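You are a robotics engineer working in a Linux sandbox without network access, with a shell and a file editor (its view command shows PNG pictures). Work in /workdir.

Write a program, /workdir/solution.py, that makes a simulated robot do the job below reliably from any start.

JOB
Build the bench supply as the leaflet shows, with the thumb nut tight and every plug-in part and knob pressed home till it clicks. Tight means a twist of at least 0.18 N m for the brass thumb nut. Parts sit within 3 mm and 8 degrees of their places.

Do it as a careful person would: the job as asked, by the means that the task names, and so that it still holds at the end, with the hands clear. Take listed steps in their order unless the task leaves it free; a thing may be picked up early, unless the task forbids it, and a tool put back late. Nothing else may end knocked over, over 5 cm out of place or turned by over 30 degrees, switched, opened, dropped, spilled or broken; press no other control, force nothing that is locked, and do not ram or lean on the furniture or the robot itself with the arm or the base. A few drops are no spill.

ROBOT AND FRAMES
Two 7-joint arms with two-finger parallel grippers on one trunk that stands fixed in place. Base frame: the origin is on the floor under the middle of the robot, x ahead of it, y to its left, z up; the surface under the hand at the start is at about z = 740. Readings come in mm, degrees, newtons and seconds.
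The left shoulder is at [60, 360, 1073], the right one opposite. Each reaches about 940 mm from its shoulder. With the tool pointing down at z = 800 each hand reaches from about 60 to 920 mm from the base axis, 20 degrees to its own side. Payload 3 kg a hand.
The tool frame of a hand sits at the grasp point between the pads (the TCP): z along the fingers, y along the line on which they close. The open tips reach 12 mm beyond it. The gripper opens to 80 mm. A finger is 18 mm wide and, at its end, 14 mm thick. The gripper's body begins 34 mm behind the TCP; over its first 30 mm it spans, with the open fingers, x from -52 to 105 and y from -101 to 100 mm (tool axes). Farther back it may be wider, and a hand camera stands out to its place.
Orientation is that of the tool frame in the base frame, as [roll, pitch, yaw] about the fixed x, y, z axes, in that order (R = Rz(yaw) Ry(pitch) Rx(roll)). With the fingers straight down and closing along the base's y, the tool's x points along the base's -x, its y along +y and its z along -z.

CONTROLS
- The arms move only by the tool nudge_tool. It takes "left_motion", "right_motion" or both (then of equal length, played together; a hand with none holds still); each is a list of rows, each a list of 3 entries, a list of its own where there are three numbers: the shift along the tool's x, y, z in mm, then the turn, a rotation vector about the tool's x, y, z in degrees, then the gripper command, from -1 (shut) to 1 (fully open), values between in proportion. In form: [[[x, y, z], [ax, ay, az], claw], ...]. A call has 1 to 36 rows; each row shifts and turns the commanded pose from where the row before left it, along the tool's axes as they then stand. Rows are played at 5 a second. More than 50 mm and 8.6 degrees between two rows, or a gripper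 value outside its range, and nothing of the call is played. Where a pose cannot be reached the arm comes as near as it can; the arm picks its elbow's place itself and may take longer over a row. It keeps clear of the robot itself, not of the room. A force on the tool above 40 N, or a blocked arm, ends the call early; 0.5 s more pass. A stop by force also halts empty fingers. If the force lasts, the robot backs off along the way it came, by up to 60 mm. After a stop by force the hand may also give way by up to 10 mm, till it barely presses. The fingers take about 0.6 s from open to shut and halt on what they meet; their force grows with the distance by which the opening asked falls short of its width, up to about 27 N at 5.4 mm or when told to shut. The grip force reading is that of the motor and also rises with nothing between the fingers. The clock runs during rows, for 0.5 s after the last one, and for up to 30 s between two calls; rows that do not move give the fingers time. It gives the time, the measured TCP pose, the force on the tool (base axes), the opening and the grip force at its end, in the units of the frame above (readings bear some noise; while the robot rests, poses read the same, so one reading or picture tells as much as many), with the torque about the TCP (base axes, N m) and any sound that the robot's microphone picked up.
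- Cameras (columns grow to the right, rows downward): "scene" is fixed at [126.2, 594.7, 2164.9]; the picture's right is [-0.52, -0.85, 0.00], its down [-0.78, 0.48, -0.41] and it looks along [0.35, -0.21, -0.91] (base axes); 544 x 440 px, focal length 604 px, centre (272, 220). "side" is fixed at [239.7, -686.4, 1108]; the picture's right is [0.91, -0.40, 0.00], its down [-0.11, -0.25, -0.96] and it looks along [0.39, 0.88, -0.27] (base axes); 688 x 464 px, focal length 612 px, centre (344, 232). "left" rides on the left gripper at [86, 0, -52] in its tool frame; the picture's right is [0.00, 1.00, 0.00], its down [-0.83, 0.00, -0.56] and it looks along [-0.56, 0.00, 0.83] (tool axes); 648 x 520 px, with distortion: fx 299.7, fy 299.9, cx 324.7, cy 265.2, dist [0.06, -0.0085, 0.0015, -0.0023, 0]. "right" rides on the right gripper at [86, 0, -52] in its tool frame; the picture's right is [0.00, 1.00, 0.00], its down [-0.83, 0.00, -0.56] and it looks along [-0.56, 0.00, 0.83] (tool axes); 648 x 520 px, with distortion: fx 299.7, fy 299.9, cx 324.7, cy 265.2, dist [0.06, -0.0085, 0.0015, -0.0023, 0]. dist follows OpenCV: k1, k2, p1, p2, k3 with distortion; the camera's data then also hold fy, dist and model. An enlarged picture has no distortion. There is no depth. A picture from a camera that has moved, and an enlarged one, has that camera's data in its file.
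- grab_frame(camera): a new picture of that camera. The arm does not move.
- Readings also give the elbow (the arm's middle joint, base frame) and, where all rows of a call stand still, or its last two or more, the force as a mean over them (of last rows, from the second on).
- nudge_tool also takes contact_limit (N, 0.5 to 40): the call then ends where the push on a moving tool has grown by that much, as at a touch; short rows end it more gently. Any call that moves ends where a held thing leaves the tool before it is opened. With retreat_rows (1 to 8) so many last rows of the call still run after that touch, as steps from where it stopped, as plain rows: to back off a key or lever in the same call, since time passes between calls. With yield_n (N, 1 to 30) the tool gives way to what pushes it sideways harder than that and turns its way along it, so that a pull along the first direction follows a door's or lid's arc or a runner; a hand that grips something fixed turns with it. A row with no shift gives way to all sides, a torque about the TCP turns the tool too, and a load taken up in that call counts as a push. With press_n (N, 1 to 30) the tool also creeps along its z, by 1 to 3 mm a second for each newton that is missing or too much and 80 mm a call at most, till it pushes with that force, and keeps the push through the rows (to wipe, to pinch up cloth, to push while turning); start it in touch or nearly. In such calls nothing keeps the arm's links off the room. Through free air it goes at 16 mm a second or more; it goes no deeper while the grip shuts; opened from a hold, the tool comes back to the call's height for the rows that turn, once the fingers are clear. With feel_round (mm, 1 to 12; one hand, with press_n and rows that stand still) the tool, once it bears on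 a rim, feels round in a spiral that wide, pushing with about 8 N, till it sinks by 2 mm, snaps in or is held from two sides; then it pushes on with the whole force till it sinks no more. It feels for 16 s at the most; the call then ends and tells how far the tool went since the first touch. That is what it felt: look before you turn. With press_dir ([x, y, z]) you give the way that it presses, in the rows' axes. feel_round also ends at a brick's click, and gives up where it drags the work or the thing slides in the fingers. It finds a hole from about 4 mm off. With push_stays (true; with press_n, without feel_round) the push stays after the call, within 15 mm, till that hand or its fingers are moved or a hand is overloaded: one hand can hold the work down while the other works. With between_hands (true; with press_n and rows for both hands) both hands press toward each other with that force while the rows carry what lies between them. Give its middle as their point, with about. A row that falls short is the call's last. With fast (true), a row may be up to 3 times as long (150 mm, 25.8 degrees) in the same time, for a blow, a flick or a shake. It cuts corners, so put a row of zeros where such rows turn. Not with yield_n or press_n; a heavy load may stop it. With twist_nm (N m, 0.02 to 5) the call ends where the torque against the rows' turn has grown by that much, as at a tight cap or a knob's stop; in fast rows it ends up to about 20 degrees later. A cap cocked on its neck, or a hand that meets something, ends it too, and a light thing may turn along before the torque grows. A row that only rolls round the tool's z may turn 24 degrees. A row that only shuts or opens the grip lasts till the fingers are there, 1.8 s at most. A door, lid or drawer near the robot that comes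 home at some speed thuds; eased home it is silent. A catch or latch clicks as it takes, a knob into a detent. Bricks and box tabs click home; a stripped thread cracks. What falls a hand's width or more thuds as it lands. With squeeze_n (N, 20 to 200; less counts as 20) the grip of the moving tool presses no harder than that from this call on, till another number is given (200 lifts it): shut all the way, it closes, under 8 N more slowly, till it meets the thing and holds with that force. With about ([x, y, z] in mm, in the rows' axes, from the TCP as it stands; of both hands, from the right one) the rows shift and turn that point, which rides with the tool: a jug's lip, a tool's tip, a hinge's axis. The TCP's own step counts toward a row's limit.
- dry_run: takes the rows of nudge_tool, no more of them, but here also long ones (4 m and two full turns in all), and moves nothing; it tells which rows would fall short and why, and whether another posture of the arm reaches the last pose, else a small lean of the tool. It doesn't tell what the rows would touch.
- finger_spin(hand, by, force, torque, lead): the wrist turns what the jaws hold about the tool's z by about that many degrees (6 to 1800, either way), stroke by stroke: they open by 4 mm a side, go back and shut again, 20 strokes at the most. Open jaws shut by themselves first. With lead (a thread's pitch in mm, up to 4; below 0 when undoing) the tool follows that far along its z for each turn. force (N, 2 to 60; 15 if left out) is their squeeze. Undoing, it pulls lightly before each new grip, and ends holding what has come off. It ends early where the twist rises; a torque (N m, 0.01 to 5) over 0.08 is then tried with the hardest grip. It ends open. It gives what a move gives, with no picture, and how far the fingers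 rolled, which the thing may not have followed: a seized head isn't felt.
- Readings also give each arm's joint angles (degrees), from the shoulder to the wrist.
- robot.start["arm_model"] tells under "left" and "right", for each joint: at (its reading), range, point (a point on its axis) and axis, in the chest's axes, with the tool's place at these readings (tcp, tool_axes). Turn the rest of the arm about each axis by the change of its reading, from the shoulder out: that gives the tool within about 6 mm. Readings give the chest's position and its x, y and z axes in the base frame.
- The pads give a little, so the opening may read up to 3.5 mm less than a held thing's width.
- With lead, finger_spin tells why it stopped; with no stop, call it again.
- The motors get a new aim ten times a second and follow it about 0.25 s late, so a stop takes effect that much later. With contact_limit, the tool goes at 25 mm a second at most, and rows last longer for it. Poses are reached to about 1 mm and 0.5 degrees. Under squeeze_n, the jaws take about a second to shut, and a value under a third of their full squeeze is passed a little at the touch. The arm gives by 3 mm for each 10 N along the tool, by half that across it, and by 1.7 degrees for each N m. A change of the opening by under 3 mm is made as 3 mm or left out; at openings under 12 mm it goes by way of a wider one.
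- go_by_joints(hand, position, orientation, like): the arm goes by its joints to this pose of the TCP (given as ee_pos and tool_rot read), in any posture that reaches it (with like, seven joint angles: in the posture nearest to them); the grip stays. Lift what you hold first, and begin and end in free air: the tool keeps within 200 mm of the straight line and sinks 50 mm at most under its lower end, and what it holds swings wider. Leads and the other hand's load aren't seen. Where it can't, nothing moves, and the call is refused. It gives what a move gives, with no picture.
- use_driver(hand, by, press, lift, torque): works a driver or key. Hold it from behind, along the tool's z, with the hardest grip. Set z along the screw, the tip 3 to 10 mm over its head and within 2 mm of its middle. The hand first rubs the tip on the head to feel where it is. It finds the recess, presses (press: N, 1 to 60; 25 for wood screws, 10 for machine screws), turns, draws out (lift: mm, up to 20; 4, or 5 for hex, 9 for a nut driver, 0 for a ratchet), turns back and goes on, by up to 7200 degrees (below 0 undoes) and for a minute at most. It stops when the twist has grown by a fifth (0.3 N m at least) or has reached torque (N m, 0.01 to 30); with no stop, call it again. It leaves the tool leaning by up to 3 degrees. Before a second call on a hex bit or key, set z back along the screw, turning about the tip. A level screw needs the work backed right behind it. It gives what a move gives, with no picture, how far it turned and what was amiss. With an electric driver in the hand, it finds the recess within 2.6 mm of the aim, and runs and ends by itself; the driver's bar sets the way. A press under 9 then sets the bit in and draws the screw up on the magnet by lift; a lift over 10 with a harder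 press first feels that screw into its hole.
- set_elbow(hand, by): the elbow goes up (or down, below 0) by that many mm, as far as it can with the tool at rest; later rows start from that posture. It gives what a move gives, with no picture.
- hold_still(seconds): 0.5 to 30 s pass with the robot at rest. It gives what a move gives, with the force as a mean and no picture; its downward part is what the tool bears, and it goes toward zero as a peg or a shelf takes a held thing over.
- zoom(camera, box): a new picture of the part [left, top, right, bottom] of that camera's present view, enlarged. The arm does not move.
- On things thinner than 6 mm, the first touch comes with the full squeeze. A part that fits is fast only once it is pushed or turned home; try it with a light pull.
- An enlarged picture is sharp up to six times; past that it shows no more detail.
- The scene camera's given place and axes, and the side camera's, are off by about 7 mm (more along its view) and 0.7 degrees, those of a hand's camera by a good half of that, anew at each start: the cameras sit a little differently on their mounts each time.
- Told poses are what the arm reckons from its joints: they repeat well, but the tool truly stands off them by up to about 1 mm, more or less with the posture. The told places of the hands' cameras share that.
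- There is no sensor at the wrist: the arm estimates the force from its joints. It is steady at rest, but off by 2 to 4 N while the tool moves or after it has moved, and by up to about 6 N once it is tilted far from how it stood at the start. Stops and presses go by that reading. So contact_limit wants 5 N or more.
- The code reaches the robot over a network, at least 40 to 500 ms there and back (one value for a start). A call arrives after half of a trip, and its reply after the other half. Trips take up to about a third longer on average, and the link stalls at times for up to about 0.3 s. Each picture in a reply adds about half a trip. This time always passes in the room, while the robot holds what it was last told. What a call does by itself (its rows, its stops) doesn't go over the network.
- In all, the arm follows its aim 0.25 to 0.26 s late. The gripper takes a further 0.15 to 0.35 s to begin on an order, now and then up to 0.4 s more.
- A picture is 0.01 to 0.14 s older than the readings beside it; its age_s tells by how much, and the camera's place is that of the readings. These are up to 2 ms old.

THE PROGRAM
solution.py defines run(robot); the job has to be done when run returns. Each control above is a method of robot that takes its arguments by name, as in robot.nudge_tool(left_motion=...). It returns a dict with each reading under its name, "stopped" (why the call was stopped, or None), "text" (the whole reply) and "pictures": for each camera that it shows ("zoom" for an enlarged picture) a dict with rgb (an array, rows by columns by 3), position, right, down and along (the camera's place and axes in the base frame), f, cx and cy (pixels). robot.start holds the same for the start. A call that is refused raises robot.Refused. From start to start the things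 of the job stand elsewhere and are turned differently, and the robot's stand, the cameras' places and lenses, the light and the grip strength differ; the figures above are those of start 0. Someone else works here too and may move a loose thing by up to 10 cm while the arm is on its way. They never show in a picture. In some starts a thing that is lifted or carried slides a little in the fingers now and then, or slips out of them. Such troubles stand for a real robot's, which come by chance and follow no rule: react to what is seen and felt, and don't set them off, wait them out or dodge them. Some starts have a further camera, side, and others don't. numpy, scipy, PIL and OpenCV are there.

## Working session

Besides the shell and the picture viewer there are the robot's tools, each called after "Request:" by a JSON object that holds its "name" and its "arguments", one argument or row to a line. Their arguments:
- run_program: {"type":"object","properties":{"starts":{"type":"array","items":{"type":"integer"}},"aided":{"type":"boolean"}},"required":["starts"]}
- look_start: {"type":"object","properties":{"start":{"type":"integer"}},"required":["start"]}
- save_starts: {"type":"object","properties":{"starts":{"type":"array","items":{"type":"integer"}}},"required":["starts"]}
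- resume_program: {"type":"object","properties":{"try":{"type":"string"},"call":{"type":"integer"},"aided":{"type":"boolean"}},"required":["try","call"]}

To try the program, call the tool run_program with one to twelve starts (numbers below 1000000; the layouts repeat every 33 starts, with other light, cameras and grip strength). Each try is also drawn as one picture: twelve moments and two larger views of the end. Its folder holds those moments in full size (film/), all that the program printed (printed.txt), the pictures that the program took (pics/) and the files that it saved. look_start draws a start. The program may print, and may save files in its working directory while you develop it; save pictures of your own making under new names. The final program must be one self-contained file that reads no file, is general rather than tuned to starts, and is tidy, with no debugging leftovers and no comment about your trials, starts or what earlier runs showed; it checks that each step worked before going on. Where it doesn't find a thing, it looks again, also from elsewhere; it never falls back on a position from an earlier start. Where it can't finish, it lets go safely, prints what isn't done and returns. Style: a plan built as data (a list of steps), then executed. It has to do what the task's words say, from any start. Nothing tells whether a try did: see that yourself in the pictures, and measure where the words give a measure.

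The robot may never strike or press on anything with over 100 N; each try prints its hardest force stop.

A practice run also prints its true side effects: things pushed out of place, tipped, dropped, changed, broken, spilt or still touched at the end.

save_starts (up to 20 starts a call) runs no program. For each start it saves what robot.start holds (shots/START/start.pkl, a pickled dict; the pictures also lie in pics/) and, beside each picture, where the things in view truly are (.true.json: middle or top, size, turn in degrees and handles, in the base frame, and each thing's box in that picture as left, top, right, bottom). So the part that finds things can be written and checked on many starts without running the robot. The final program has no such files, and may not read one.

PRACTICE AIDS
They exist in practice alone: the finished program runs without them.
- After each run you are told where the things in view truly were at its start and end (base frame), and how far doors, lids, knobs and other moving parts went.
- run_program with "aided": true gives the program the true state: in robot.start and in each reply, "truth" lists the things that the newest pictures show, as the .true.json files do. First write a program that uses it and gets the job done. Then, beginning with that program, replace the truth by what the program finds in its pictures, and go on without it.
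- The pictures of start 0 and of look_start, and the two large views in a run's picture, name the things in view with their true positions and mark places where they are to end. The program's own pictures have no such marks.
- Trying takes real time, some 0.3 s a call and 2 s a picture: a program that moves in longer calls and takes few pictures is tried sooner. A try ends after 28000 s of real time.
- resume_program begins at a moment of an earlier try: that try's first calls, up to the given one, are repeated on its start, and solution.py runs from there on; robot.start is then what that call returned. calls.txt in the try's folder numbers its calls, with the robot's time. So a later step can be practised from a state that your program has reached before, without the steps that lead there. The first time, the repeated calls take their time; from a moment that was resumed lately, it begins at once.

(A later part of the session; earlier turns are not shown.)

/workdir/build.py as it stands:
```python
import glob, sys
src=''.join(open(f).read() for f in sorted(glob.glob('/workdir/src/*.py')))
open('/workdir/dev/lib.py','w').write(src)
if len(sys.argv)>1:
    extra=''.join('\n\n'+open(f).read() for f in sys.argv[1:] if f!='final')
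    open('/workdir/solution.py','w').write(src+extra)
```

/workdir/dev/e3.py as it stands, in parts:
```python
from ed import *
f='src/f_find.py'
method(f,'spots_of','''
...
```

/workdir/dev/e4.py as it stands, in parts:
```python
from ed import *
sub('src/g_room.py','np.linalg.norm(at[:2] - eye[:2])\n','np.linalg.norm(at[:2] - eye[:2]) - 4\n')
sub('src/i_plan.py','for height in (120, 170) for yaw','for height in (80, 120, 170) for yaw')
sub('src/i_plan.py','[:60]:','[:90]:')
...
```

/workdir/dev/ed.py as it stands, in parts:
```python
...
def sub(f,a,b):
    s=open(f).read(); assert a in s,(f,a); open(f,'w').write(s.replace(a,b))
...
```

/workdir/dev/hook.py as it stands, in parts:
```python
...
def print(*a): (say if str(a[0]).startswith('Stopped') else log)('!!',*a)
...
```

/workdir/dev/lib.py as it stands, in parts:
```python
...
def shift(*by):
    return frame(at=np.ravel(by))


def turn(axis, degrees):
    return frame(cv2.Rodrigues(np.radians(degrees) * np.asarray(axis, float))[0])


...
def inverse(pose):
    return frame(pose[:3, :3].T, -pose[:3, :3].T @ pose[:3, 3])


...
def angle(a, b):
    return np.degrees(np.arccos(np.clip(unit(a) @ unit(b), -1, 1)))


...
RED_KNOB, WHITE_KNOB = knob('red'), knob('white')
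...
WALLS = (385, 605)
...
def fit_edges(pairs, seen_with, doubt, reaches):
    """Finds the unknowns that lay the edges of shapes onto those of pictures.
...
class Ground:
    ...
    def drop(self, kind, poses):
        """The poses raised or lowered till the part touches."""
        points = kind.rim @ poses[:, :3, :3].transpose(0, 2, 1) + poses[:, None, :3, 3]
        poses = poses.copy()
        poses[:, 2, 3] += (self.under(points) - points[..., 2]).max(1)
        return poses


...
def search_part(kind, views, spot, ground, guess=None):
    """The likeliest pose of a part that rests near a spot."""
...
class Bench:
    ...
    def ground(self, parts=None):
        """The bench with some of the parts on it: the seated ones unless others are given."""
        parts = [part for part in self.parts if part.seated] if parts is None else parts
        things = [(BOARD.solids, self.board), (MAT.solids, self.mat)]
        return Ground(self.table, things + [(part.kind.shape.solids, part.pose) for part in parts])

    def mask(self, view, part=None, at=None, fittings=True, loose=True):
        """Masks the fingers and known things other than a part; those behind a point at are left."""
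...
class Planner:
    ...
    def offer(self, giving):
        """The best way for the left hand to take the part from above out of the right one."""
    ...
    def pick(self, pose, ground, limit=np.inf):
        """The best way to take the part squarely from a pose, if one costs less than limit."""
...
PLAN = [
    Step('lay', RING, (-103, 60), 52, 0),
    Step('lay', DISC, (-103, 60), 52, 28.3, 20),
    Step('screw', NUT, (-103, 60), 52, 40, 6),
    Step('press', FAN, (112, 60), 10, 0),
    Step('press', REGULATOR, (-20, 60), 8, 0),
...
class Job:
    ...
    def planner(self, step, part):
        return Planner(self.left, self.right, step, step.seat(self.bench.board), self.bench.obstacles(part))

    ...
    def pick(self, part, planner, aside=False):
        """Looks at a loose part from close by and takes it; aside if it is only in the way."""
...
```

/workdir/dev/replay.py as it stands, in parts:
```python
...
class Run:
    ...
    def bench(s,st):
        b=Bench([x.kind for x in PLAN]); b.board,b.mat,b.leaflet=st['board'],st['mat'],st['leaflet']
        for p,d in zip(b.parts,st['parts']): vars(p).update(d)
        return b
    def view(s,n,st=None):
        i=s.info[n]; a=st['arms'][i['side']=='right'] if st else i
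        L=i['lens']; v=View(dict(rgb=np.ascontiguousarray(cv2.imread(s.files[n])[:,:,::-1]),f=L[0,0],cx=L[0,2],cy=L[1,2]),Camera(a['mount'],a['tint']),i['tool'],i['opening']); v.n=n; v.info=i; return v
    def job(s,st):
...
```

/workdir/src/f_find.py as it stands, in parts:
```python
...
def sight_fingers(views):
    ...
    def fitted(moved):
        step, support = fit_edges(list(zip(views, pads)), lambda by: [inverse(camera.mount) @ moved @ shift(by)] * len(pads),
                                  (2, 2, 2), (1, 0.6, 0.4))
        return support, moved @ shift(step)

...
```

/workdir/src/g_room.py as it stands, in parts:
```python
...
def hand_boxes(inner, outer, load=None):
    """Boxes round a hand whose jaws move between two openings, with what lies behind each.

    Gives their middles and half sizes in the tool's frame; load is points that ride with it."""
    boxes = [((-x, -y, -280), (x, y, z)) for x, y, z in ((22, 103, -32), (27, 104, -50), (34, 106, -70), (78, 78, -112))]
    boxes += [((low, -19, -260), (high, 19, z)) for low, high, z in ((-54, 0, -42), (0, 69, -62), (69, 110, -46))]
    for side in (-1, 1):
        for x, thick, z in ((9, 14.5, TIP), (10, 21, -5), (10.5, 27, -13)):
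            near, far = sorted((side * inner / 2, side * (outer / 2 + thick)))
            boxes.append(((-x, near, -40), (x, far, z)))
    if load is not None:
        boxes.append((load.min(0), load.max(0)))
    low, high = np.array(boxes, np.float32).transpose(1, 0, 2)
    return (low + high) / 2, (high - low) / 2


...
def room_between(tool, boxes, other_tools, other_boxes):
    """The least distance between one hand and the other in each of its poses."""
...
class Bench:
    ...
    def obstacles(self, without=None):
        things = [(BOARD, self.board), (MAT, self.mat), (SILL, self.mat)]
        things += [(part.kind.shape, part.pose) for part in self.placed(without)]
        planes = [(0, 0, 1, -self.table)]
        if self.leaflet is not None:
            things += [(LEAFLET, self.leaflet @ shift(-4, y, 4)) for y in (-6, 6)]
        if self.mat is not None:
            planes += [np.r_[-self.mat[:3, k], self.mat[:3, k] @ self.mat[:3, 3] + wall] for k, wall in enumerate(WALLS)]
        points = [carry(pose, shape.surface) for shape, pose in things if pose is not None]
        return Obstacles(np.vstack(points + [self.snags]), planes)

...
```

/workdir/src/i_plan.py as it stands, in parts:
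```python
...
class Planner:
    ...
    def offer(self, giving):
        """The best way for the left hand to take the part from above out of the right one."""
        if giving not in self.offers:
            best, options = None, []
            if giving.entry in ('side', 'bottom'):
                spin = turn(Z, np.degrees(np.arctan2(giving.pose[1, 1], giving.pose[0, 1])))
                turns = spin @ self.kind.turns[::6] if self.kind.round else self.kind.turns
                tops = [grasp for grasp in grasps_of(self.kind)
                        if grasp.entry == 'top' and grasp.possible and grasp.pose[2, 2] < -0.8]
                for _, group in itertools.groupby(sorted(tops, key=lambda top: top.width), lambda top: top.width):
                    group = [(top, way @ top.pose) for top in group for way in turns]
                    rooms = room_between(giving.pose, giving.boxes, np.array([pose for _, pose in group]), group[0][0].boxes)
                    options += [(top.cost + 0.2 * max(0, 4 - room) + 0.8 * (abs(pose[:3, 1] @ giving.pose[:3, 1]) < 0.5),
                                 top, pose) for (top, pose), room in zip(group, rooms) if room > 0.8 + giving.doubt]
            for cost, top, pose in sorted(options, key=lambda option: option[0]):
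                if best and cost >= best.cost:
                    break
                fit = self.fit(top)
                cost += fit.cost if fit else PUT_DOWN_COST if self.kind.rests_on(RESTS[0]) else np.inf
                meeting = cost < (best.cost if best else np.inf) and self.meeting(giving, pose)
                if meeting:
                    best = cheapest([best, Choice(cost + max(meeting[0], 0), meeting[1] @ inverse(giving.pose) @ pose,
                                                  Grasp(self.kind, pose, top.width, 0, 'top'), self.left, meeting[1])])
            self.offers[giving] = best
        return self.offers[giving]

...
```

```bash
cd /workdir; cat dev/replay.py; cat dev/hook.py; cat mk.py; cat dev/tr.sh; cat dev/lg.sh
```

```text
from tools import *
KINDS={s.kind.name:s.kind for s in PLAN}
class Run:
    def __init__(s,name):
        s.dir=sorted(glob.glob(f'/workdir/runs/{name}*'.replace('/*','')))[0]; s.d=pickle.load(open(s.dir+'/dev.pkl','rb')); s.info={v['n']:v for v in s.d['views']}; s.events=s.d['events']; s.states=s.d['states']
        s.files=dict(zip(sorted(s.info),sorted(glob.glob(s.dir+'/pics/*_zoom.png'),key=lambda f:int(f.split('/')[-1].split('_')[0]))[-len(s.info):]))
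    def bench(s,st):
        b=Bench([x.kind for x in PLAN]); b.board,b.mat,b.leaflet=st['board'],st['mat'],st['leaflet']
        for p,d in zip(b.parts,st['parts']): vars(p).update(d)
        return b
    def view(s,n,st=None):
        i=s.info[n]; a=st['arms'][i['side']=='right'] if st else i
        L=i['lens']; v=View(dict(rgb=np.ascontiguousarray(cv2.imread(s.files[n])[:,:,::-1]),f=L[0,0],cx=L[0,2],cy=L[1,2]),Camera(a['mount'],a['tint']),i['tool'],i['opening']); v.n=n; v.info=i; return v
    def job(s,st):
        start=dict(s.d['start']); start['pictures']={k:{**p,'rgb':np.zeros(p['shape'],np.uint8)} for k,p in start['pictures'].items()}
        class R: pass
        r=R(); r.start=start; j=Job(r,PLAN); b=j.bench; b.board,b.mat,b.leaflet=st['board'],st['mat'],st['leaflet']
        for p,d in zip(b.parts,st['parts']): vars(p).update(d)
        for a,d in zip((j.left,j.right),st['arms']):
            a.camera.mount,a.camera.tint,a.claw,a.hold=d['mount'],d['tint'],d['claw'],d['hold']; a.load=None if d['load'] is None else b.parts[d['load']]
            if 'readings' in st: a.readings.update(st['readings'])
        return j
    def ev(s,what,n=None): return [e for e in s.events if e['what']==what and (n is None or e['n']==n)]
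# ======== dev hook
import pickle, time, io, base64, zlib, sys, traceback
np.set_printoptions(precision=1, suppress=True, linewidth=200)
class DEV: n=0; job=None; views=[]; t0=time.time(); last=None; verbose=False; pics=0; events=[]; truth={}
NAME={'ring transformer':'ring transformer','clamp disc':'clamp disc','brass thumb nut':'thumb nut','finned regulator':'regulator','fan cassette':'fan','blue capacitor':'capacitor','square rectifier':'rectifier','orange relay':'relay','red blade fuse':'red fuse','blue blade fuse':'blue fuse','yellow blade fuse':'yellow fuse'}
LOG=open('log.txt','w')
_print=print
def log(*a): _print(f'[{DEV.n}]',*a,file=LOG,flush=True)
def say(*a): _print(f'[{DEV.n}]',*a); log(*a)
class Proxy:
    def __init__(s,robot,start): s.robot=robot; s.start=start; s.Refused=robot.Refused
    def __getattr__(s,name):
        f=getattr(s.robot,name)
        def g(**k):
            try: r=f(**k)
            except s.Refused as e: DEV.n+=1; log('!! REFUSED',name,str(e)[:300]); raise
            DEV.n+=1
            if r.get('truth'): DEV.truth=r['truth']
            if name!='zoom':
                h=k.get('hand') or ('left' if 'left_motion' in k else 'right')
                o={a:(np.round(b,2).tolist() if a=='press_dir' else b) for a,b in k.items() if 'motion' not in a and name!='go_by_joints'}
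                extra=[l for l in r['text'].split('\n') if l.strip() and not l.startswith(('stopped','left_','right_','chest','t:','left joints','right joints','stops so far'))]
                log(f"   {name} {h} n{len(k.get(h+'_motion',[]))} {o or ''} t{r['t']:.0f} p{np.array(r[h+'_ee_pos'])} r{np.array(r[h+'_tool_rot'])} F{np.array(r[h+'_wrist_force'])}{' M'+str(r[h+'_moment']) if name=='finger_spin' or 'twist_nm' in k else ''} q{np.int32(r[h+'_joint angles']) if name=='go_by_joints' else ''} o{r[h+'_opening']} g{r[h+'_grasp_force']}",r['stopped'] or '',' | '.join(extra))
            else: DEV.pics+=1
            return r
        return g
def overlay(v,items,g=0.7):
    im=(255*(v.rgb/255.)**g).astype(np.uint8); im[v.free==0]=(im[v.free==0]*0.6).astype(np.uint8)
    for shape,pose,col in items:
        sh,_=shape.edges_from((inverse(pose)@v.pose)[:3,3]); P=carry(pose,shape.edge[sh]); P=P[carry(inverse(v.pose),P)[:,2]>10]
        for u in v.project(P):
            if abs(u).max()<5000: cv2.circle(im,tuple(np.int32((u+.5)*16-8)),14,col,-1,cv2.LINE_AA,4)
    return im
def snap(name,views,items):
    for i,v in enumerate(views): cv2.imwrite(f'o{DEV.n:04d}_{name.replace(" ","")}{i}.jpg',overlay(v,items)[:,:,::-1],[1,85])
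def err(kind,pose,axes=None):
    c=[t for t in DEV.truth if NAME.get(t['name'])==kind.name]
    if not c: return ''
    t=min(c,key=lambda t:np.linalg.norm(pose[:3,3]-t['centre'])); e=pose[:3,3]-t['centre']
    if axes is not None: e=e@axes[:3,:3]
    return f"err{e} tilt {angle(pose[:3,2],Z):.1f}/{t['tilt']}"
_look=Arm.look
def look(self,*a,**k):
    v=_look(self,*a,**k); v.n=DEV.n; DEV.last=v
    DEV.views.append(dict(n=DEV.n,side=self.side,tool=v.tool,opening=v.opening,lens=v.lens,mount=self.camera.mount,tint=self.camera.tint,truth=DEV.truth,other=self.other.pose,other_opening=self.other.opening)); return v
Arm.look=look
def event(what,**k): DEV.events.append(dict(what=what,n=DEV.n,**k))
_held=search_held
def search_held(kind,views,guess,tool,spread):
    t=time.time(); s=_held(kind,views,guess,tool,spread)
    d=step_of(inverse(frame(tool[:3,:3],guess[:3,3]))@s.pose@inverse(guess)@frame(tool[:3,:3],guess[:3,3]))
    log(f'held {kind.name} {s.quality:.2f}/{s.support:.2f} moved {d}',err(kind,s.pose,tool),f'{time.time()-t:.1f}s')
    event('held',kind=kind.name,views=[v.n for v in views],guess=guess,tool=tool,spread=spread,pose=s.pose,state=state())
    snap('held_'+kind.name,views,[(kind.shape,s.pose,(255,0,255))]); return s
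_examine=Lookout.examine
_search=search_part
def search_part(kind,views,spot,ground,guess=None):
    s=_search(kind,views,spot,ground,guess)
    if guess is not None:
        log(f'part {kind.name} {s.quality:.2f}/{s.support:.2f} at {s.pose[:3,3]} moved {np.array(gap(guess,s.pose))}',err(kind,s.pose)); snap('part_'+kind.name,views[-1:],[(kind.shape,s.pose,(255,0,255))])
        event('part',kind=kind.name,views=[v.n for v in views],guess=guess,pose=s.pose,state=state())
    return s
def examine(self,part,views):
    r=_examine(self,part,views); log('  settled',part.pose[:3,3],err(part.kind,part.pose)); return r
Lookout.examine=examine
_find=find_parts
def find_parts(kinds,views,corners,ground,mirages,spots=()):
    t=time.time(); T=_find(kinds,views,corners,ground,mirages,spots)
    log(f'find {len(T)}/{len(kinds)} {time.time()-t:.0f}s:','; '.join(f'{s.kind.name[:9]} {s.worth:.2f} {s.pose[:3,3].round()} t{angle(s.pose[:3,2],Z):.0f}' for s in T))
    event('find',kinds=[k.name for k in kinds],views=[v.n for v in views],corners=corners,state=state())
    snap('find',views,[(s.kind.shape,s.pose,(255,0,255)) for s in T]); return T
def wrap(obj,name,show):
    f=obj[name] if isinstance(obj,dict) else getattr(obj,name)
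    def g(*a,**k):
        t=time.time(); r=f(*a,**k); log(name,show(r,*a,**k),f'{time.time()-t:.1f}s'); return r
    if isinstance(obj,dict): obj[name]=g
    else: setattr(obj,name,g)
def pz(p): return 'None' if p is None else f'{p[:3,3]} yaw {heading(p):.1f}'
for nm in ('calibrate','find_board','find_mat','find_leaflet'): wrap(globals(),nm,lambda r,*a:f'{pz(r[0])} {r[1]:.2f}')
wrap(globals(),'sight_fingers',lambda r,v:f'{r:.2f} {v[0].camera.mount[:3,3]}')
_cb=Lookout.check_board
def check_board(self,view):
    before=self.bench.board; st=state(); r=refine(BOARD,[self.past_load(view)],before,(2,2,1.5,.3,.3,.6),(2.5,1.5,.9,.6,.4))
    log('board',pz(r[0]),f'{r[1]:.2f}'); event('board',views=[view.n],pose=r[0],state=st)
    if r[1]<0.75: snap('board',[view],[(BOARD,r[0],(255,0,255))])
    return _cb(self,view)
Lookout.check_board=check_board
_ih=Lookout.is_home
def is_home(self,part,seat):
    r=_ih(self,part,seat); s=refine(part.kind.shape,[self.bench.mask(DEV.last,part,seat[:3,3])],seat,(1,1,2,2,2,2),(2.5,1.5,1,.7))[1]
    log('home',part.kind.name,r,f'{s:.2f}',step_of(inverse(seat)@part.pose),err(part.kind,seat)); event('home',kind=part.kind.name,views=[DEV.n],seat=seat,state=state())
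    snap('home_'+part.kind.name,[DEV.last],[(part.kind.shape,seat,(255,0,255))]); return r
Lookout.is_home=is_home
def ch(c): return 'NONE' if not c else f'{c.arm.side} {c.grasp.entry} w{c.grasp.width:.0f} lean{angle(c.tool[:3,2],-Z):.0f} c{c.cost:.1f} at {c.tool[:3,3]} g{c.grasp.pose[:3,3]}'
_pick=Planner.pick
def ppick(self,pose,ground,*a,**k):
    t=time.time(); c=_pick(self,pose,ground,*a,**k)
    if not a: log('plan pick',ch(c),f'{time.time()-t:.1f}s')
    return c
Planner.pick=ppick
wrap(Lookout,'height_in',lambda r,*a:r)
wrap(Planner,'put_down',lambda r,*a:ch(r))
wrap(Planner,'snatch',lambda r,*a:ch(r))
wrap(Planner,'drag',lambda r,*a:r and f'{r.arm.side} by {r.by} lean {angle(r.tool[:3,2],-Z):.0f} at {r.tool[:3,3]}')
def state():
    j=DEV.job; b=j.bench
    return dict(board=b.board,mat=b.mat,leaflet=b.leaflet,parts=[{k:v for k,v in vars(p).items() if k!='kind'} for p in b.parts],
      arms=[dict(mount=a.camera.mount,tint=a.camera.tint,claw=a.claw,hold=a.hold,up=a.up,unsure=a.unsure,load=b.parts.index(a.load) if a.load else None) for a in (j.left,j.right)],n=DEV.n,step=DEV.step,readings={k:v for k,v in j.left.readings.items() if k.startswith(('left_','right_'))})
STATES={}; DEV.step=0
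def dump(): pickle.dump(dict(states=STATES,views=DEV.views,events=DEV.events,start=DEV.start),open('dev.pkl','wb'))
def stage(name):
    f=getattr(Job,name)
    def g(self,*a,**k):
        STATES[DEV.n]=state(); log('==',name,PLAN[DEV.step].kind.name if DEV.step<len(PLAN) else '',f'real {time.time()-DEV.t0:.0f}s'); return f(self,*a,**k)
    setattr(Job,name,g)
for nm in ('pick','hand_over','put_down','fit','recover','make_room','drag','let_go','finish'): stage(nm)
_co=Job.carry_out
def carry_out(self,step):
    DEV.step=[s is step for s in PLAN].index(True)
    if DEV.step<FIRST: return
    if DEV.step>=LAST: raise SystemExit
    try: return _co(self,step)
    finally: dump()
Job.carry_out=carry_out
_init=Job.__init__
def init(self,*a): _init(self,*a); DEV.job=self
Job.__init__=init
_run=run
FIRST,LAST,RESUME,RESUMES=0,99,None,[]
def print(*a): (say if str(a[0]).startswith('Stopped') else log)('!!',*a)
FINAL=True
def final_look():
    j=DEV.job; b=j.bench; out=[]
    for yaw in (0,70):
        j.left.travel(j.left.vantage(b.board[:3,3],270,30,[yaw])); v=j.left.look(b.board[:3,3],165); out.append(v)
        cv2.imwrite(f'final{yaw}.jpg',(255*(v.rgb/255.)**.7).astype(np.uint8)[::-1,::-1,::-1])
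    event('final',views=[v.n for v in out],state=state()); j.left.park()
def restore(self):
    j=DEV.job; b=j.bench; s=RESUME['state']; b.board,b.mat,b.leaflet=s['board'],s['mat'],s['leaflet']
    for p,d in zip(b.parts,s['parts']): vars(p).update(d)
    for a,d in zip((j.left,j.right),s['arms']):
        a.camera.mount,a.camera.tint,a.claw,a.hold=d['mount'],d['tint'],d['claw'],d['hold']; a.load=None if d['load'] is None else b.parts[d['load']]
        a.readings.update(s['readings']); a.unsure=d.get('unsure',False); a.up=d.get('up',-Z)
    j.left.play(j.left.still(1))
def run(robot):
    global FIRST,RESUME
    start=robot.start; DEV.now=start
    if start.get('t',1)>0:
        near=lambda r:sum(np.linalg.norm(np.subtract(r['state']['readings'][k],start[k])) for k in ('left_ee_pos','right_ee_pos')) if 'left_ee_pos' in start else 0
        RESUME=min(RESUMES,key=near)
    if RESUME:
        start=RESUME['start']; DEV.n=RESUME['state']['n']; FIRST=RESUME['state']['step']; Lookout.set_up=restore
        for p in start['pictures'].values(): p['rgb']=np.zeros(p['shape'],np.uint8)
    DEV.start={**start,'pictures':{k:{**{a:b for a,b in p.items() if a!='rgb'},'shape':p['rgb'].shape} for k,p in start['pictures'].items()}}
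    P=Proxy(robot,start)
    try:
        _run(P)
        if FINAL: final_look()
    except SystemExit: pass
    except Exception: say(traceback.format_exc()[-330:])
    finally: dump(); say(f'real {time.time()-DEV.t0:.0f}s, {DEV.pics} pictures')
"""mk.py [last=N] [resume=RUN:CALL] [extra.py ...] -> solution.py with the dev hook"""
import sys, pickle, base64, zlib, subprocess, glob
a=dict(x.split('=') for x in sys.argv[1:] if '=' in x); extra=[x for x in sys.argv[1:] if '=' not in x]
subprocess.run(['python3','/workdir/build.py','/workdir/dev/hook.py',*extra],check=True)
tail=f"\nLAST={a.get('last',99)}\n"
if 'resume' in a:
    R=[]
    for x in a['resume'].split(','):
        r,c=x.split(':'); d=pickle.load(open(glob.glob(f'/workdir/runs/{r}*/dev.pkl')[0],'rb')); R.append(dict(state=d['states'][int(c)],start=d['start']))
        zooms={v['n'] for v in d['views']}; c=int(c)
        while c in zooms: c-=1
        R[-1]['state']['n']=c; print('resume',r,'at call',c)
    blob=base64.b64encode(zlib.compress(pickle.dumps(R))).decode()
    tail+=f"RESUMES=pickle.loads(zlib.decompress(base64.b64decode('{blob}')))\n"
open('/workdir/solution.py','a').write(tail)
#!/bin/bash
# tr.sh RUNPREFIX : troubles, with repeats folded
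for d in /workdir/runs/$1*; do echo "## $(basename $d)"; grep -E '!!' $d/log.txt | sed -e 's/; the commanded pose.*//' -e 's/ !! / /' -e 's/was stopped: stopped in row [0-9]* ([a-z]* hand)//' | cut -c1-${W:-130} | awk '{n=$1; $1=""; if(!($0 in c)){o[++k]=$0; f[$0]=n} c[$0]++; l[$0]=n} END{for(i=1;i<=k;i++){s=o[i]; print f[s] (c[s]>1? ".." l[s] " x" c[s]:"") s}}'; done
#!/bin/bash
# lg.sh RUN FROM TO : log without plain moves
awk -v a=${2:-0} -v b=${3:-99999} '{n=substr($1,2)+0} n>=a && n<=b' /workdir/runs/$1/log.txt | grep -vE "^\[[0-9]+\] +(nudge_tool|go_by_joints) (left|right) n[0-9]+  t.* g[-0-9.]+ *$" | sed -e 's/; the commanded pose now lies on the row.s line, as far along as the tool got//' -e 's/the force on the tool changed by as much as was asked/CONTACT/g' -e 's/stops so far.*//' -e 's/ q o/ o/' -e 's/nudge_tool //' -e 's/  */ /g' | cut -c1-${W:-400}
```

```bash
cd /workdir && python3 build.py && cd dev && cat > u1.py <<'EOF'
from replay import *
import time
R=Run('024_start16/')
ks=sorted(R.states); print([k for k in ks if 1060<k<1130])
for e in R.events:
    if e['what']=='part' and e['kind']=='red knob' and 1080<e['n']<1112:
        st=e['state']; j=R.job(st); b=j.bench
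        part=[p for p in b.parts if p.kind is RED_KNOB][0]
        views=[b.mask(R.view(n,st),part,e['guess'][:3,3]) for n in e['views']]
        t=time.time(); s=search_part(RED_KNOB,views,e['guess'][:3,3],b.ground(),e['guess'])
        print(e['n'],'old tilt %.0f'%angle(e['pose'][:3,2],Z),'new tilt %.0f'%angle(s.pose[:3,2],Z),s.pose[:3,3].round(1),'%.2f %.2f'%(s.quality,s.support),'%.1fs'%(time.time()-t))
        last=(j,s,part)
j,s,part=last
step=[x for x in PLAN if x.kind is RED_KNOB][0]
for kind,stp in ((RED_KNOB,step),):
  for pos in (s.pose[:3,3],[480,0,749],[420,300,749],[600,480,761],[700,-300,749]):
    pose=j.bench.ground().drop(kind,np.array([shift(pos)@turn(X,180)]))[0]
    part.pose=pose
    P=j.planner(stp,part); t=time.time(); c=P.pick(pose,j.bench.ground())
    print(pose[:3,3].round(), c and (c.arm.side,c.grasp.entry,round(c.cost,1),round(angle(c.tool[:3,2],-Z))), '%.1fs'%(time.time()-t))
    if c and c.arm is j.right:
        o=P.offer(c.grasp); print('   offer',o and (round(o.cost,1),o.giver[:3,3].round(),o.giver[:3,2].round(2),o.tool[:3,2].round(2)))
EOF
python3 u1.py
```

```text
[1070, 1083, 1085, 1094, 1105]
1096 old tilt 3 new tilt 178 [455.   48.4 753.7] 0.74 0.85 0.3s
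1099 old tilt 4 new tilt 178 [454.2  47.8 751.1] 0.74 0.89 0.2s
1099 old tilt 3 new tilt 178 [454.   47.8 750.9] 0.77 0.82 0.3s
[454.  48. 749.] ('right', 'bottom', np.float64(6.3), 15) 44.3s
   offer (np.float64(3.4), array([474.,  10., 861.]), array([ 0.02,  0.98, -0.18]), array([ 0.02, -0.98, -0.18]))
[480.   0. 758.] ('right', 'bottom', np.float64(6.7), 15) 38.8s
   offer (np.float64(3.4), array([477.,  11., 861.]), array([-0.27,  0.95, -0.17]), array([ 0.4 , -0.9 , -0.17]))
[420. 300. 749.] ('right', 'bottom', np.float64(6.3), 15) 42.6s
   offer (np.float64(3.4), array([474.,  10., 861.]), array([ 0.02,  0.98, -0.18]), array([ 0.02, -0.98, -0.18]))
[600. 480. 762.] ('left', 'bottom', np.float64(9.1), 0) 9.5s
[ 700. -300.  749.] ('right', 'bottom', np.float64(6.3), 15) 37.9s
   offer (np.float64(3.4), array([474.,  10., 861.]), array([ 0.02,  0.98, -0.18]), array([ 0.02, -0.98, -0.18]))
```

```bash
cd /workdir && cat dev/lint.py | head -30; python3 dev/lint.py 2>&1 | cut -c1-200 | head -40; cat src/e_view.py
```

```text
import ast,symtable,builtins,re,sys,collections
src=open('/workdir/dev/lib.py').read(); top=symtable.symtable(src,'x','exec'); G={s.get_name() for s in top.get_symbols() if s.is_assigned() or s.is_imported() or s.is_namespace()}
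def walk(t):
    for s in t.get_symbols():
        if s.is_global() and s.is_referenced() and s.get_name() not in G and not hasattr(builtins,s.get_name()): print('undefined',s.get_name(),'in',t.get_name())
        if t.get_type()=='function' and s.is_local() and not s.is_referenced() and not s.get_name().startswith(('_','.')) and not any(s.get_name() in c.get_identifiers() for c in t.get_children()) and s.get_name()!='self': print('unused',s.get_name(),'in',t.get_name())
    for c in t.get_children(): walk(c)
walk(top)
words=collections.Counter(re.findall(r'\w+',src)); T=ast.parse(src)
for n in ast.walk(T):
    if isinstance(n,(ast.FunctionDef,ast.ClassDef)) and words[n.name]<2 and not n.name.startswith('__'): print('never used',n.name)
for g in G:
    if words[g]<2: print('never used',g)
defs={n.name for n in ast.walk(T) if isinstance(n,ast.FunctionDef)}|{n.attr for n in ast.walk(T) if isinstance(n,ast.Attribute) and isinstance(n.ctx,ast.Store)}|{n.target.id for n in ast.walk(T) if isinstance(n,ast.AnnAssign)}
for n in ast.walk(T):
    if isinstance(n,ast.Attribute) and n.attr not in defs and isinstance(n.value,ast.Name) and n.value.id in 'self arm left right bench lookout planner part step choice grasp offer view kind job'.split() and n.attr not in ('CORNER','CELL'): print('attr?',n.value.id,n.attr,n.lineno)
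for i,l in enumerate(src.split('\n')):
    if len(l)>120: print('long',i+1,len(l))
unused around in lathed
unused solid in sample_edges
unused normals in sample_edges
unused u in walled
unused v in walled
unused x in walled
unused y in walled
unused high in walled
unused paint in walled
unused wall in walled
unused link in finger_solids
unused side in link
unused shape in refine
unused step in lambda
unused facing in sight_fingers
unused tool_seen in seen_with
unused moved in seen_with
unused paints in spots_of
unused steps in find_board
unused board in find_mat
unused mat in find_leaflet
unused spot in search_part
unused steps in search_part
unused width in fingertips
unused without in placed
unused loose in mask
unused depth in mask
unused by in unwind
unused level in meeting
unused turns in offer
unused kind in snatch
unused tall in free_spots
unused spot in let_go
unused spin in put_down
unused views in height_in
unused wanted in make_room
attr? bench mean 587
long 747 125
long 1010 121
long 1109 121


# ---------------------------------------------------------------- pictures

@dataclass
class Camera:
    """A hand's camera: its pose in the tool's frame, and the tint of the bench in its pictures."""
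    mount: np.ndarray
    tint: np.ndarray = None


class View:
    """An undistorted picture, with a mask of the pixels that may be used."""

    def __init__(self, picture, camera, tool, opening):
        self.camera, self.tool, self.opening, self.rgb = camera, tool, opening, picture['rgb']
        self.lens = np.array([[picture['f'], 0, picture['cx']], [0, picture['f'], picture['cy']], [0, 0, 1]])
        self.size = np.array(self.rgb.shape[1::-1])
        self.free = np.zeros(self.rgb.shape[:2], np.uint8)
        self.unhide()

    @property
    def pose(self):
        return self.tool @ self.camera.mount

    def pixels(self, points):
        """Where points that are given in the camera's frame show."""
        points = points @ self.lens.T
        return points[..., :2] / np.maximum(points[..., 2:], 5)

    def project(self, points):
        return self.pixels(carry(inverse(self.pose), points))

    def shows(self, pixels):
        column, row = np.moveaxis(np.clip(pixels + 0.5, 0, self.size - 1).astype(int), -1, 0)
        return self.free[row, column] > 0

    def unhide(self):
        self.free[3:-3, 3:-3] = 1

    def hide(self, solids, pose, margin=1.0):
        """Masks where solids show, and a margin (mm) round them."""
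        for solid in solids:
            points = carry(inverse(self.pose) @ pose, solid.corners)
            if points[:, 2].max() > 10:
                outline = cv2.convexHull(self.pixels(points).astype(np.int32))
                width = 2 * margin * self.lens[0, 0] / max(points[:, 2].mean(), 40)
                cv2.fillConvexPoly(self.free, outline, 0)
                cv2.polylines(self.free, [outline], True, 0, int(width) + 3)

    def keep(self, solid, pose):
        """Masks all but where the top of a solid shows."""
        low, high = solid.corners.min(0), solid.corners.max(0)
        column, row = np.meshgrid(*map(np.arange, self.size))
        seen = inverse(pose) @ self.pose
        rays = np.dstack([column, row, np.ones_like(row)]) @ (seen[:3, :3] @ np.linalg.inv(self.lens)).T
        hits = seen[:2, 3] + rays[..., :2] * (high[2] - seen[2, 3]) / np.minimum(rays[..., 2:], -1e-6)
        self.free &= ((low[:2] < hits) & (hits < high[:2])).all(2)

    def bench_tint(self):
        """The colour cast, for a picture that shows mostly bench."""
        rgb = cv2.GaussianBlur(self.rgb.astype(np.float32), (0, 0), 0.7) + 4
        return np.median((rgb / rgb[..., 1:2])[self.free > 0], axis=0) / [0.82, 1, 1.2]

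    def reduced(self, point):
        """The picture at no more than a pixel and a half to the mm at a point."""
        factor = int(self.lens[0, 0] / np.linalg.norm(point - self.pose[:3, 3]) / 1.5 + 1)
        if factor == 1:
            return self
        width, height = self.size // factor
        rgb, free = (cv2.resize(image[:height * factor, :width * factor], (width, height),
                                interpolation=cv2.INTER_AREA) for image in (self.rgb, self.free))
        cx, cy = (self.lens[:2, 2] + 0.5) / factor - 0.5
        view = View(dict(rgb=rgb, f=self.lens[0, 0] / factor, cx=cx, cy=cy), self.camera, self.tool, self.opening)
        view.free &= free
        return view

    @cached_property
    def tones(self):
        return cv2.GaussianBlur(np.sqrt(self.rgb / np.float32(255)), (0, 0), 0.8)

    @cached_property
    def strokes(self):
        """How plainly an edge runs through each pixel: cosine and sine of twice its normal's angle."""
        across, down = (cv2.Sobel(self.tones, cv2.CV_32F, *order, scale=1 / 8) for order in ((1, 0), (0, 1)))
        xx, yy, xy = (across ** 2).sum(2), (down ** 2).sum(2), (across * down).sum(2)
        strokes = np.dstack([xx - yy, 2 * xy]) / (xx + yy + 0.012 ** 2)[..., None]
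        return (127 * cv2.GaussianBlur(strokes, (0, 0), 1.0)).astype(np.int8)

    @cached_property
    def evidence(self):
        """For each pixel and paint, how far the pixel speaks for it or against it."""
        rgb = cv2.GaussianBlur(self.rgb.astype(np.float32), (0, 0), 0.7) + 4
        hue, saturation, light = cv2.split(cv2.cvtColor(rgb / np.float32(self.camera.tint), cv2.COLOR_RGB2HSV))
        hue = (hue + 60) % 360 - 60

        def within(values, limits, softness):
            return (np.minimum(values - limits[0], limits[1] - values) / softness + 0.5).clip(0, 1)

        def tinted(paint):
            return within(hue, paint.hue, 8) * within(saturation, paint.saturation, 0.1)

        bench = tinted(BENCH) > 0.5
        light /= np.median(light[bench] if bench.mean() > 0.08 else light) / 1.15
        bench = tinted(BENCH) * within(light, BENCH.light, 0.2)
        layers = []
        for name, paint in PAINTS.items():
            alike = tinted(paint) * within(light, paint.light, 0.3)
            if name == 'black':
                alike = np.maximum(alike, 0.8 * within(light, (-1, 0.45), 0.2))
            layers.append(127 * (alike - (1 - alike) * (0.6 + bench * (paint.contrast - 0.6))))
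        return np.dstack([layer.astype(np.int8) for layer in layers + [0 * hue]])

    def judge(self, shape, poses):
        """For each pose of a shape: sums of colour and edge evidence, their counts, and its area."""
        seen = (inverse(self.pose) @ poses).astype(np.float32)
        eyes = -np.einsum('nij,ni->nj', seen[:, :3, :3], seen[:, :3, 3]) - shape.middle
        numbers, aspect = np.unique((eyes @ DIRECTIONS.T).argmax(1), return_inverse=True)
        edges, faces, halos, areas = (np.array(column) for column in zip(*map(shape.aspect, numbers)))
        lens = self.lens.astype(np.float32) @ seen[:, :3]

        def locate(points):
            spots = lens[:, :, :3] @ points.transpose(0, 2, 1) + lens[:, :, 3:]
            spots = spots[:, :2] / np.maximum(spots[:, 2:], 5)
            column, row = (np.clip(spots[:, k] + 0.5, 0, self.size[k] - 1).astype(np.int32) for k in (0, 1))
            index = row * self.size[0] + column
            return spots, index, self.free.ravel()[index].astype(np.float32)

        chosen = faces[aspect]
        _, index, painted = locate(shape.face[chosen])
        colour = self.evidence.ravel()[index * self.evidence.shape[2] + shape.paint[chosen]] * painted
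        _, index, around = locate(halos[aspect])
        spill = self.evidence.ravel()[index * self.evidence.shape[2] + shape.main_paint].clip(0) * around
        chosen = edges[aspect]
        spots, index, outlined = locate(shape.edge[chosen])
        run = lens[:, :, :3] @ shape.along[chosen].transpose(0, 2, 1)
        x, y = (run[:, k] - spots[:, k] * run[:, 2] for k in (0, 1))
        strokes = self.strokes.reshape(-1, 2)[index]
        edge = (strokes[..., 0] * (y * y - x * x) - strokes[..., 1] * (2 * x * y)) / (x * x + y * y + 1e-3)
        return np.array([(colour.mean(1) - 1.2 * spill.mean(1)) / 127, (edge * outlined).mean(1) / 127,
                         painted.mean(1), outlined.mean(1), areas[aspect]])

    def match(self, shape, seen, reach):
        """Looks for a shape's edges within reach (mm) of where they should show.

        Gives the edge samples, the pixels found for them, the normals there in mm a pixel, and
        how many samples were looked for."""
        shown, _ = shape.edges_from(inverse(seen)[:3, 3], lambda points: self.shows(self.pixels(carry(seen, points))))
        points = shape.edge[shown]
        if not len(points):
            return points, np.zeros((0, 2)), np.zeros((0, 2)), 0
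        ahead = carry(seen, points)
        pixels = self.pixels(ahead)
        along = unit(self.pixels(carry(seen, points + 0.1 * shape.along[shown])) - pixels)
        normal = along[:, ::-1] * [-1, 1]
        grain = ahead[:, 2:] / self.lens[0, 0]
        span = np.maximum(reach / grain, 1.6)
        steps = np.arange(-span.max() - 1, span.max() + 1.5, 0.5)
        profile = 0
        for aside in (-1.5, 0, 1.5):
            line = ((pixels + aside * along)[:, None] + steps[:, None] * normal[:, None]).astype(np.float32)
            profile += cv2.remap(self.tones, line, None, cv2.INTER_LINEAR, borderMode=cv2.BORDER_REPLICATE) / 3
        slope = np.linalg.norm(profile[:, 2:] - profile[:, :-2], axis=2)
        before, here, after, steps = slope[:, :-2], slope[:, 1:-1], slope[:, 2:], steps[2:-2]
        appeal = np.minimum(here, 0.06) * (here > before) * (here >= after) * (here > 0.012)
        appeal *= np.exp(-0.5 * (steps / (0.6 * span)) ** 2) * (abs(steps) <= span)
        best = np.arange(len(points)), appeal.argmax(1)
        before, here, after = before[best], here[best], after[best]
        offset = steps[best[1]] + 0.25 * (before - after) / np.minimum(before - 2 * here + after, -1e-9)
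        pixels = pixels + normal * offset[:, None]
        found = (appeal[best] > 0) & self.shows(pixels)
        return points[found], pixels[found], (normal * grain)[found], len(points)


def fit_edges(pairs, seen_with, doubt, reaches):
    """Finds the unknowns that lay the edges of shapes onto those of pictures.

    pairs are (view, shape); seen_with(unknowns) gives each shape's pose in its camera's frame;
    doubt is how far each unknown may lie from zero. Also gives the share of edges that fit."""
    doubt = np.asarray(doubt, float)
    unknowns, support = np.zeros(len(doubt)), 0.0
    for reach in reaches:
        matches = [view.match(shape, seen, reach) for (view, shape), seen in zip(pairs, seen_with(unknowns))]

        def misses(values):
            return np.concatenate([((view.pixels(carry(seen, points)) - pixels) * normals).sum(1)
                                   for (view, _), seen, (points, pixels, normals, _)
                                   in zip(pairs, seen_with(values), matches)])
        miss = misses(unknowns)
        if len(miss) < 12:
            return unknowns, 0.0
        slopes = np.transpose([misses(unknowns + step) - miss for step in np.eye(len(doubt)) * 0.01]) / 0.01
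        grain = np.concatenate([np.linalg.norm(normals, axis=1) for _, _, normals, _ in matches])
        step = np.zeros(len(doubt))
        for _ in range(6):
            weight = 3 / (1 + ((miss + slopes @ step) / (0.25 * reach + 0.3 * grain)) ** 2)
            step = -np.linalg.solve(slopes.T * weight @ slopes + np.diag(doubt ** -2),
                                    slopes.T * weight @ miss + unknowns / doubt ** 2)
        unknowns = unknowns + step
        support = (abs(miss + slopes @ step) < 0.25 + 0.6 * grain).sum() / sum(match[3] for match in matches)
    return unknowns, support


def refine(shape, views, pose, doubt=(4, 4, 4, 8, 8, 8), reaches=(2.5, 1.5, 0.9, 0.6), axes=None):
    """A shape's pose, fitted to its edges; doubt is along and about the axes of a given frame."""
    pivot = frame(None if axes is None else axes[:3, :3], pose[:3, 3])
    eyes, rest = [inverse(view.pose) @ pivot for view in views], inverse(pivot) @ pose
    step, support = fit_edges([(view, shape) for view in views],
                              lambda step: [eye @ nudged(step) @ rest for eye in eyes], doubt, reaches)
    return pivot @ nudged(step) @ rest, support


def likeness(shape, views, poses):
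    """How well the pictures bear out each pose, from -1 to 1, and the area that this rests on."""
    colour, edge, painted, outlined, area = sum(view.judge(shape, poses) for view in views)
    return (colour / (painted + 0.15) + edge / (outlined + 0.15)) / 2, area / len(views)


def jittered(poses, spread, random, axes=None):
    """Poses shifted and turned at random about their own origins, along the axes of a frame."""
    axes = np.eye(3) if axes is None else axes[:3, :3]
    steps = random.normal(size=(len(poses), 6)) * spread
    moved = poses.copy()
    moved[:, :3, :3] = Rotation.from_rotvec(steps[:, 3:] @ axes.T, degrees=True).as_matrix() @ poses[:, :3, :3]
    moved[:, :3, 3] += steps[:, :3] @ axes.T
    return moved


def climb(merit, seeds, spread, keep=10, settle=None, axes=None, apart=None):
    """Improves the best unlike ones of many poses by random trials; gives them, the best first."""
    random = np.random.default_rng(0)
    settle = settle or (lambda poses: poses)
    seeds = settle(np.array(seeds))
    scores = np.concatenate([merit(seeds[k:k + 2000]) for k in range(0, len(seeds), 2000)])
    chosen = []
    for index in np.argsort(-scores)[:600]:
        if len(chosen) < keep and not (apart and chosen and not apart(seeds[index], seeds[chosen])):
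            chosen.append(index)
    poses, scores = seeds[chosen], scores[chosen]
    for scale in (1, 1, 0.7, 0.7, 0.5, 0.4, 0.3, 0.2, 0.15):
        used = random.random((len(poses) * 30, 6)) < 0.6
        trials = settle(jittered(np.repeat(poses, 30, axis=0), scale * used * spread, random, axes))
        trial_scores = merit(trials).reshape(len(poses), 30)
        best = trial_scores.argmax(1)
        better = trial_scores.max(1) > scores
        poses[better] = trials.reshape(-1, 30, 4, 4)[better, best[better]]
        scores = np.maximum(scores, trial_scores.max(1))
    order = np.argsort(-scores)
    return poses[order], scores[order]
```

```bash
cd /workdir && python3 - <<'EOF'
import sys; sys.path.insert(0,'dev')
from ed import *
sub('src/f_find.py','''        step, support = fit_edges(list(zip(views, pads)), lambda by: [inverse(camera.mount) @ moved @ shift(by)] * len(pads),
                                  (2, 2, 2), (1, 0.6, 0.4))''','''        seen = inverse(camera.mount) @ moved
        step, support = fit_edges(list(zip(views, pads)), lambda by: [seen @ shift(by)] * len(pads),
                                  (2, 2, 2), (1, 0.6, 0.4))''')
sub('src/g_room.py','''    boxes = [((-x, -y, -280), (x, y, z)) for x, y, z in ((22, 103, -32), (27, 104, -50), (34, 106, -70), (78, 78, -112))]''','''    body = (22, 103, -32), (27, 104, -50), (34, 106, -70), (78, 78, -112)
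    boxes = [((-x, -y, -280), (x, y, z)) for x, y, z in body]''')
sub('src/g_room.py','''            planes += [np.r_[-self.mat[:3, k], self.mat[:3, k] @ self.mat[:3, 3] + wall] for k, wall in enumerate(WALLS)]''','''            planes += [np.r_[-axis, axis @ self.mat[:3, 3] + wall] for axis, wall in zip(self.mat[:3, :2].T, WALLS)]''')
sub('src/i_plan.py','''                    rooms = room_between(giving.pose, giving.boxes, np.array([pose for _, pose in group]), group[0][0].boxes)
                    options += [(top.cost + 0.2 * max(0, 4 - room) + 0.8 * (abs(pose[:3, 1] @ giving.pose[:3, 1]) < 0.5),
                                 top, pose) for (top, pose), room in zip(group, rooms) if room > 0.8 + giving.doubt]''','''                    poses = np.array([pose for _, pose in group])
                    rooms = room_between(giving.pose, giving.boxes, poses, group[0][0].boxes)
                    crossed = abs(poses[:, :3, 1] @ giving.pose[:3, 1]) < 0.5
                    options += [(top.cost + 0.2 * max(0, 4 - room) + 0.8 * cross, top, pose)
                                for (top, pose), room, cross in zip(group, rooms, crossed) if room > 0.8 + giving.doubt]''')
EOF
python3 build.py && python3 dev/lint.py | grep -v '^unused'; awk 'length>120{print FILENAME": "FNR": "length}' src/*.py; cat dev/ed.py; cat build.py
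```

```text
attr? bench mean 587
import os,re; os.chdir('/workdir')
def sub(f,a,b):
    s=open(f).read(); assert a in s,(f,a); open(f,'w').write(s.replace(a,b))
def method(f,name,new):
    """replace a def (method or function) by new text"""
    s=open(f).read(); m=re.search(r'^( *)def '+name+r'\(',s,re.M); ind=m.group(1)
    e=re.search(r'^\n*(?= {0,%d}\S)'%len(ind),s[s.index('\n',m.end())+1:],re.M)
    rest=s[s.index('\n',m.end())+1:]
    lines=rest.split('\n'); k=0
    while k<len(lines) and (not lines[k].strip() or len(lines[k])-len(lines[k].lstrip())>len(ind)): k+=1
    while k and not lines[k-1].strip(): k-=1
    open(f,'w').write(s[:m.start()]+new.strip('\n')+'\n'+'\n'.join(lines[k:]))
import glob, sys
src=''.join(open(f).read() for f in sorted(glob.glob('/workdir/src/*.py')))
open('/workdir/dev/lib.py','w').write(src)
if len(sys.argv)>1:
    extra=''.join('\n\n'+open(f).read() for f in sys.argv[1:] if f!='final')
    open('/workdir/solution.py','w').write(src+extra)
```

```bash
cd /workdir && rm -rf /tmp/src_032 && cp -r src /tmp/src_032 && python3 mk.py && cd /tmp && python3 -c "import runpy; runpy.run_path('/workdir/solution.py'); print('ok')"
```

```text
ok
```

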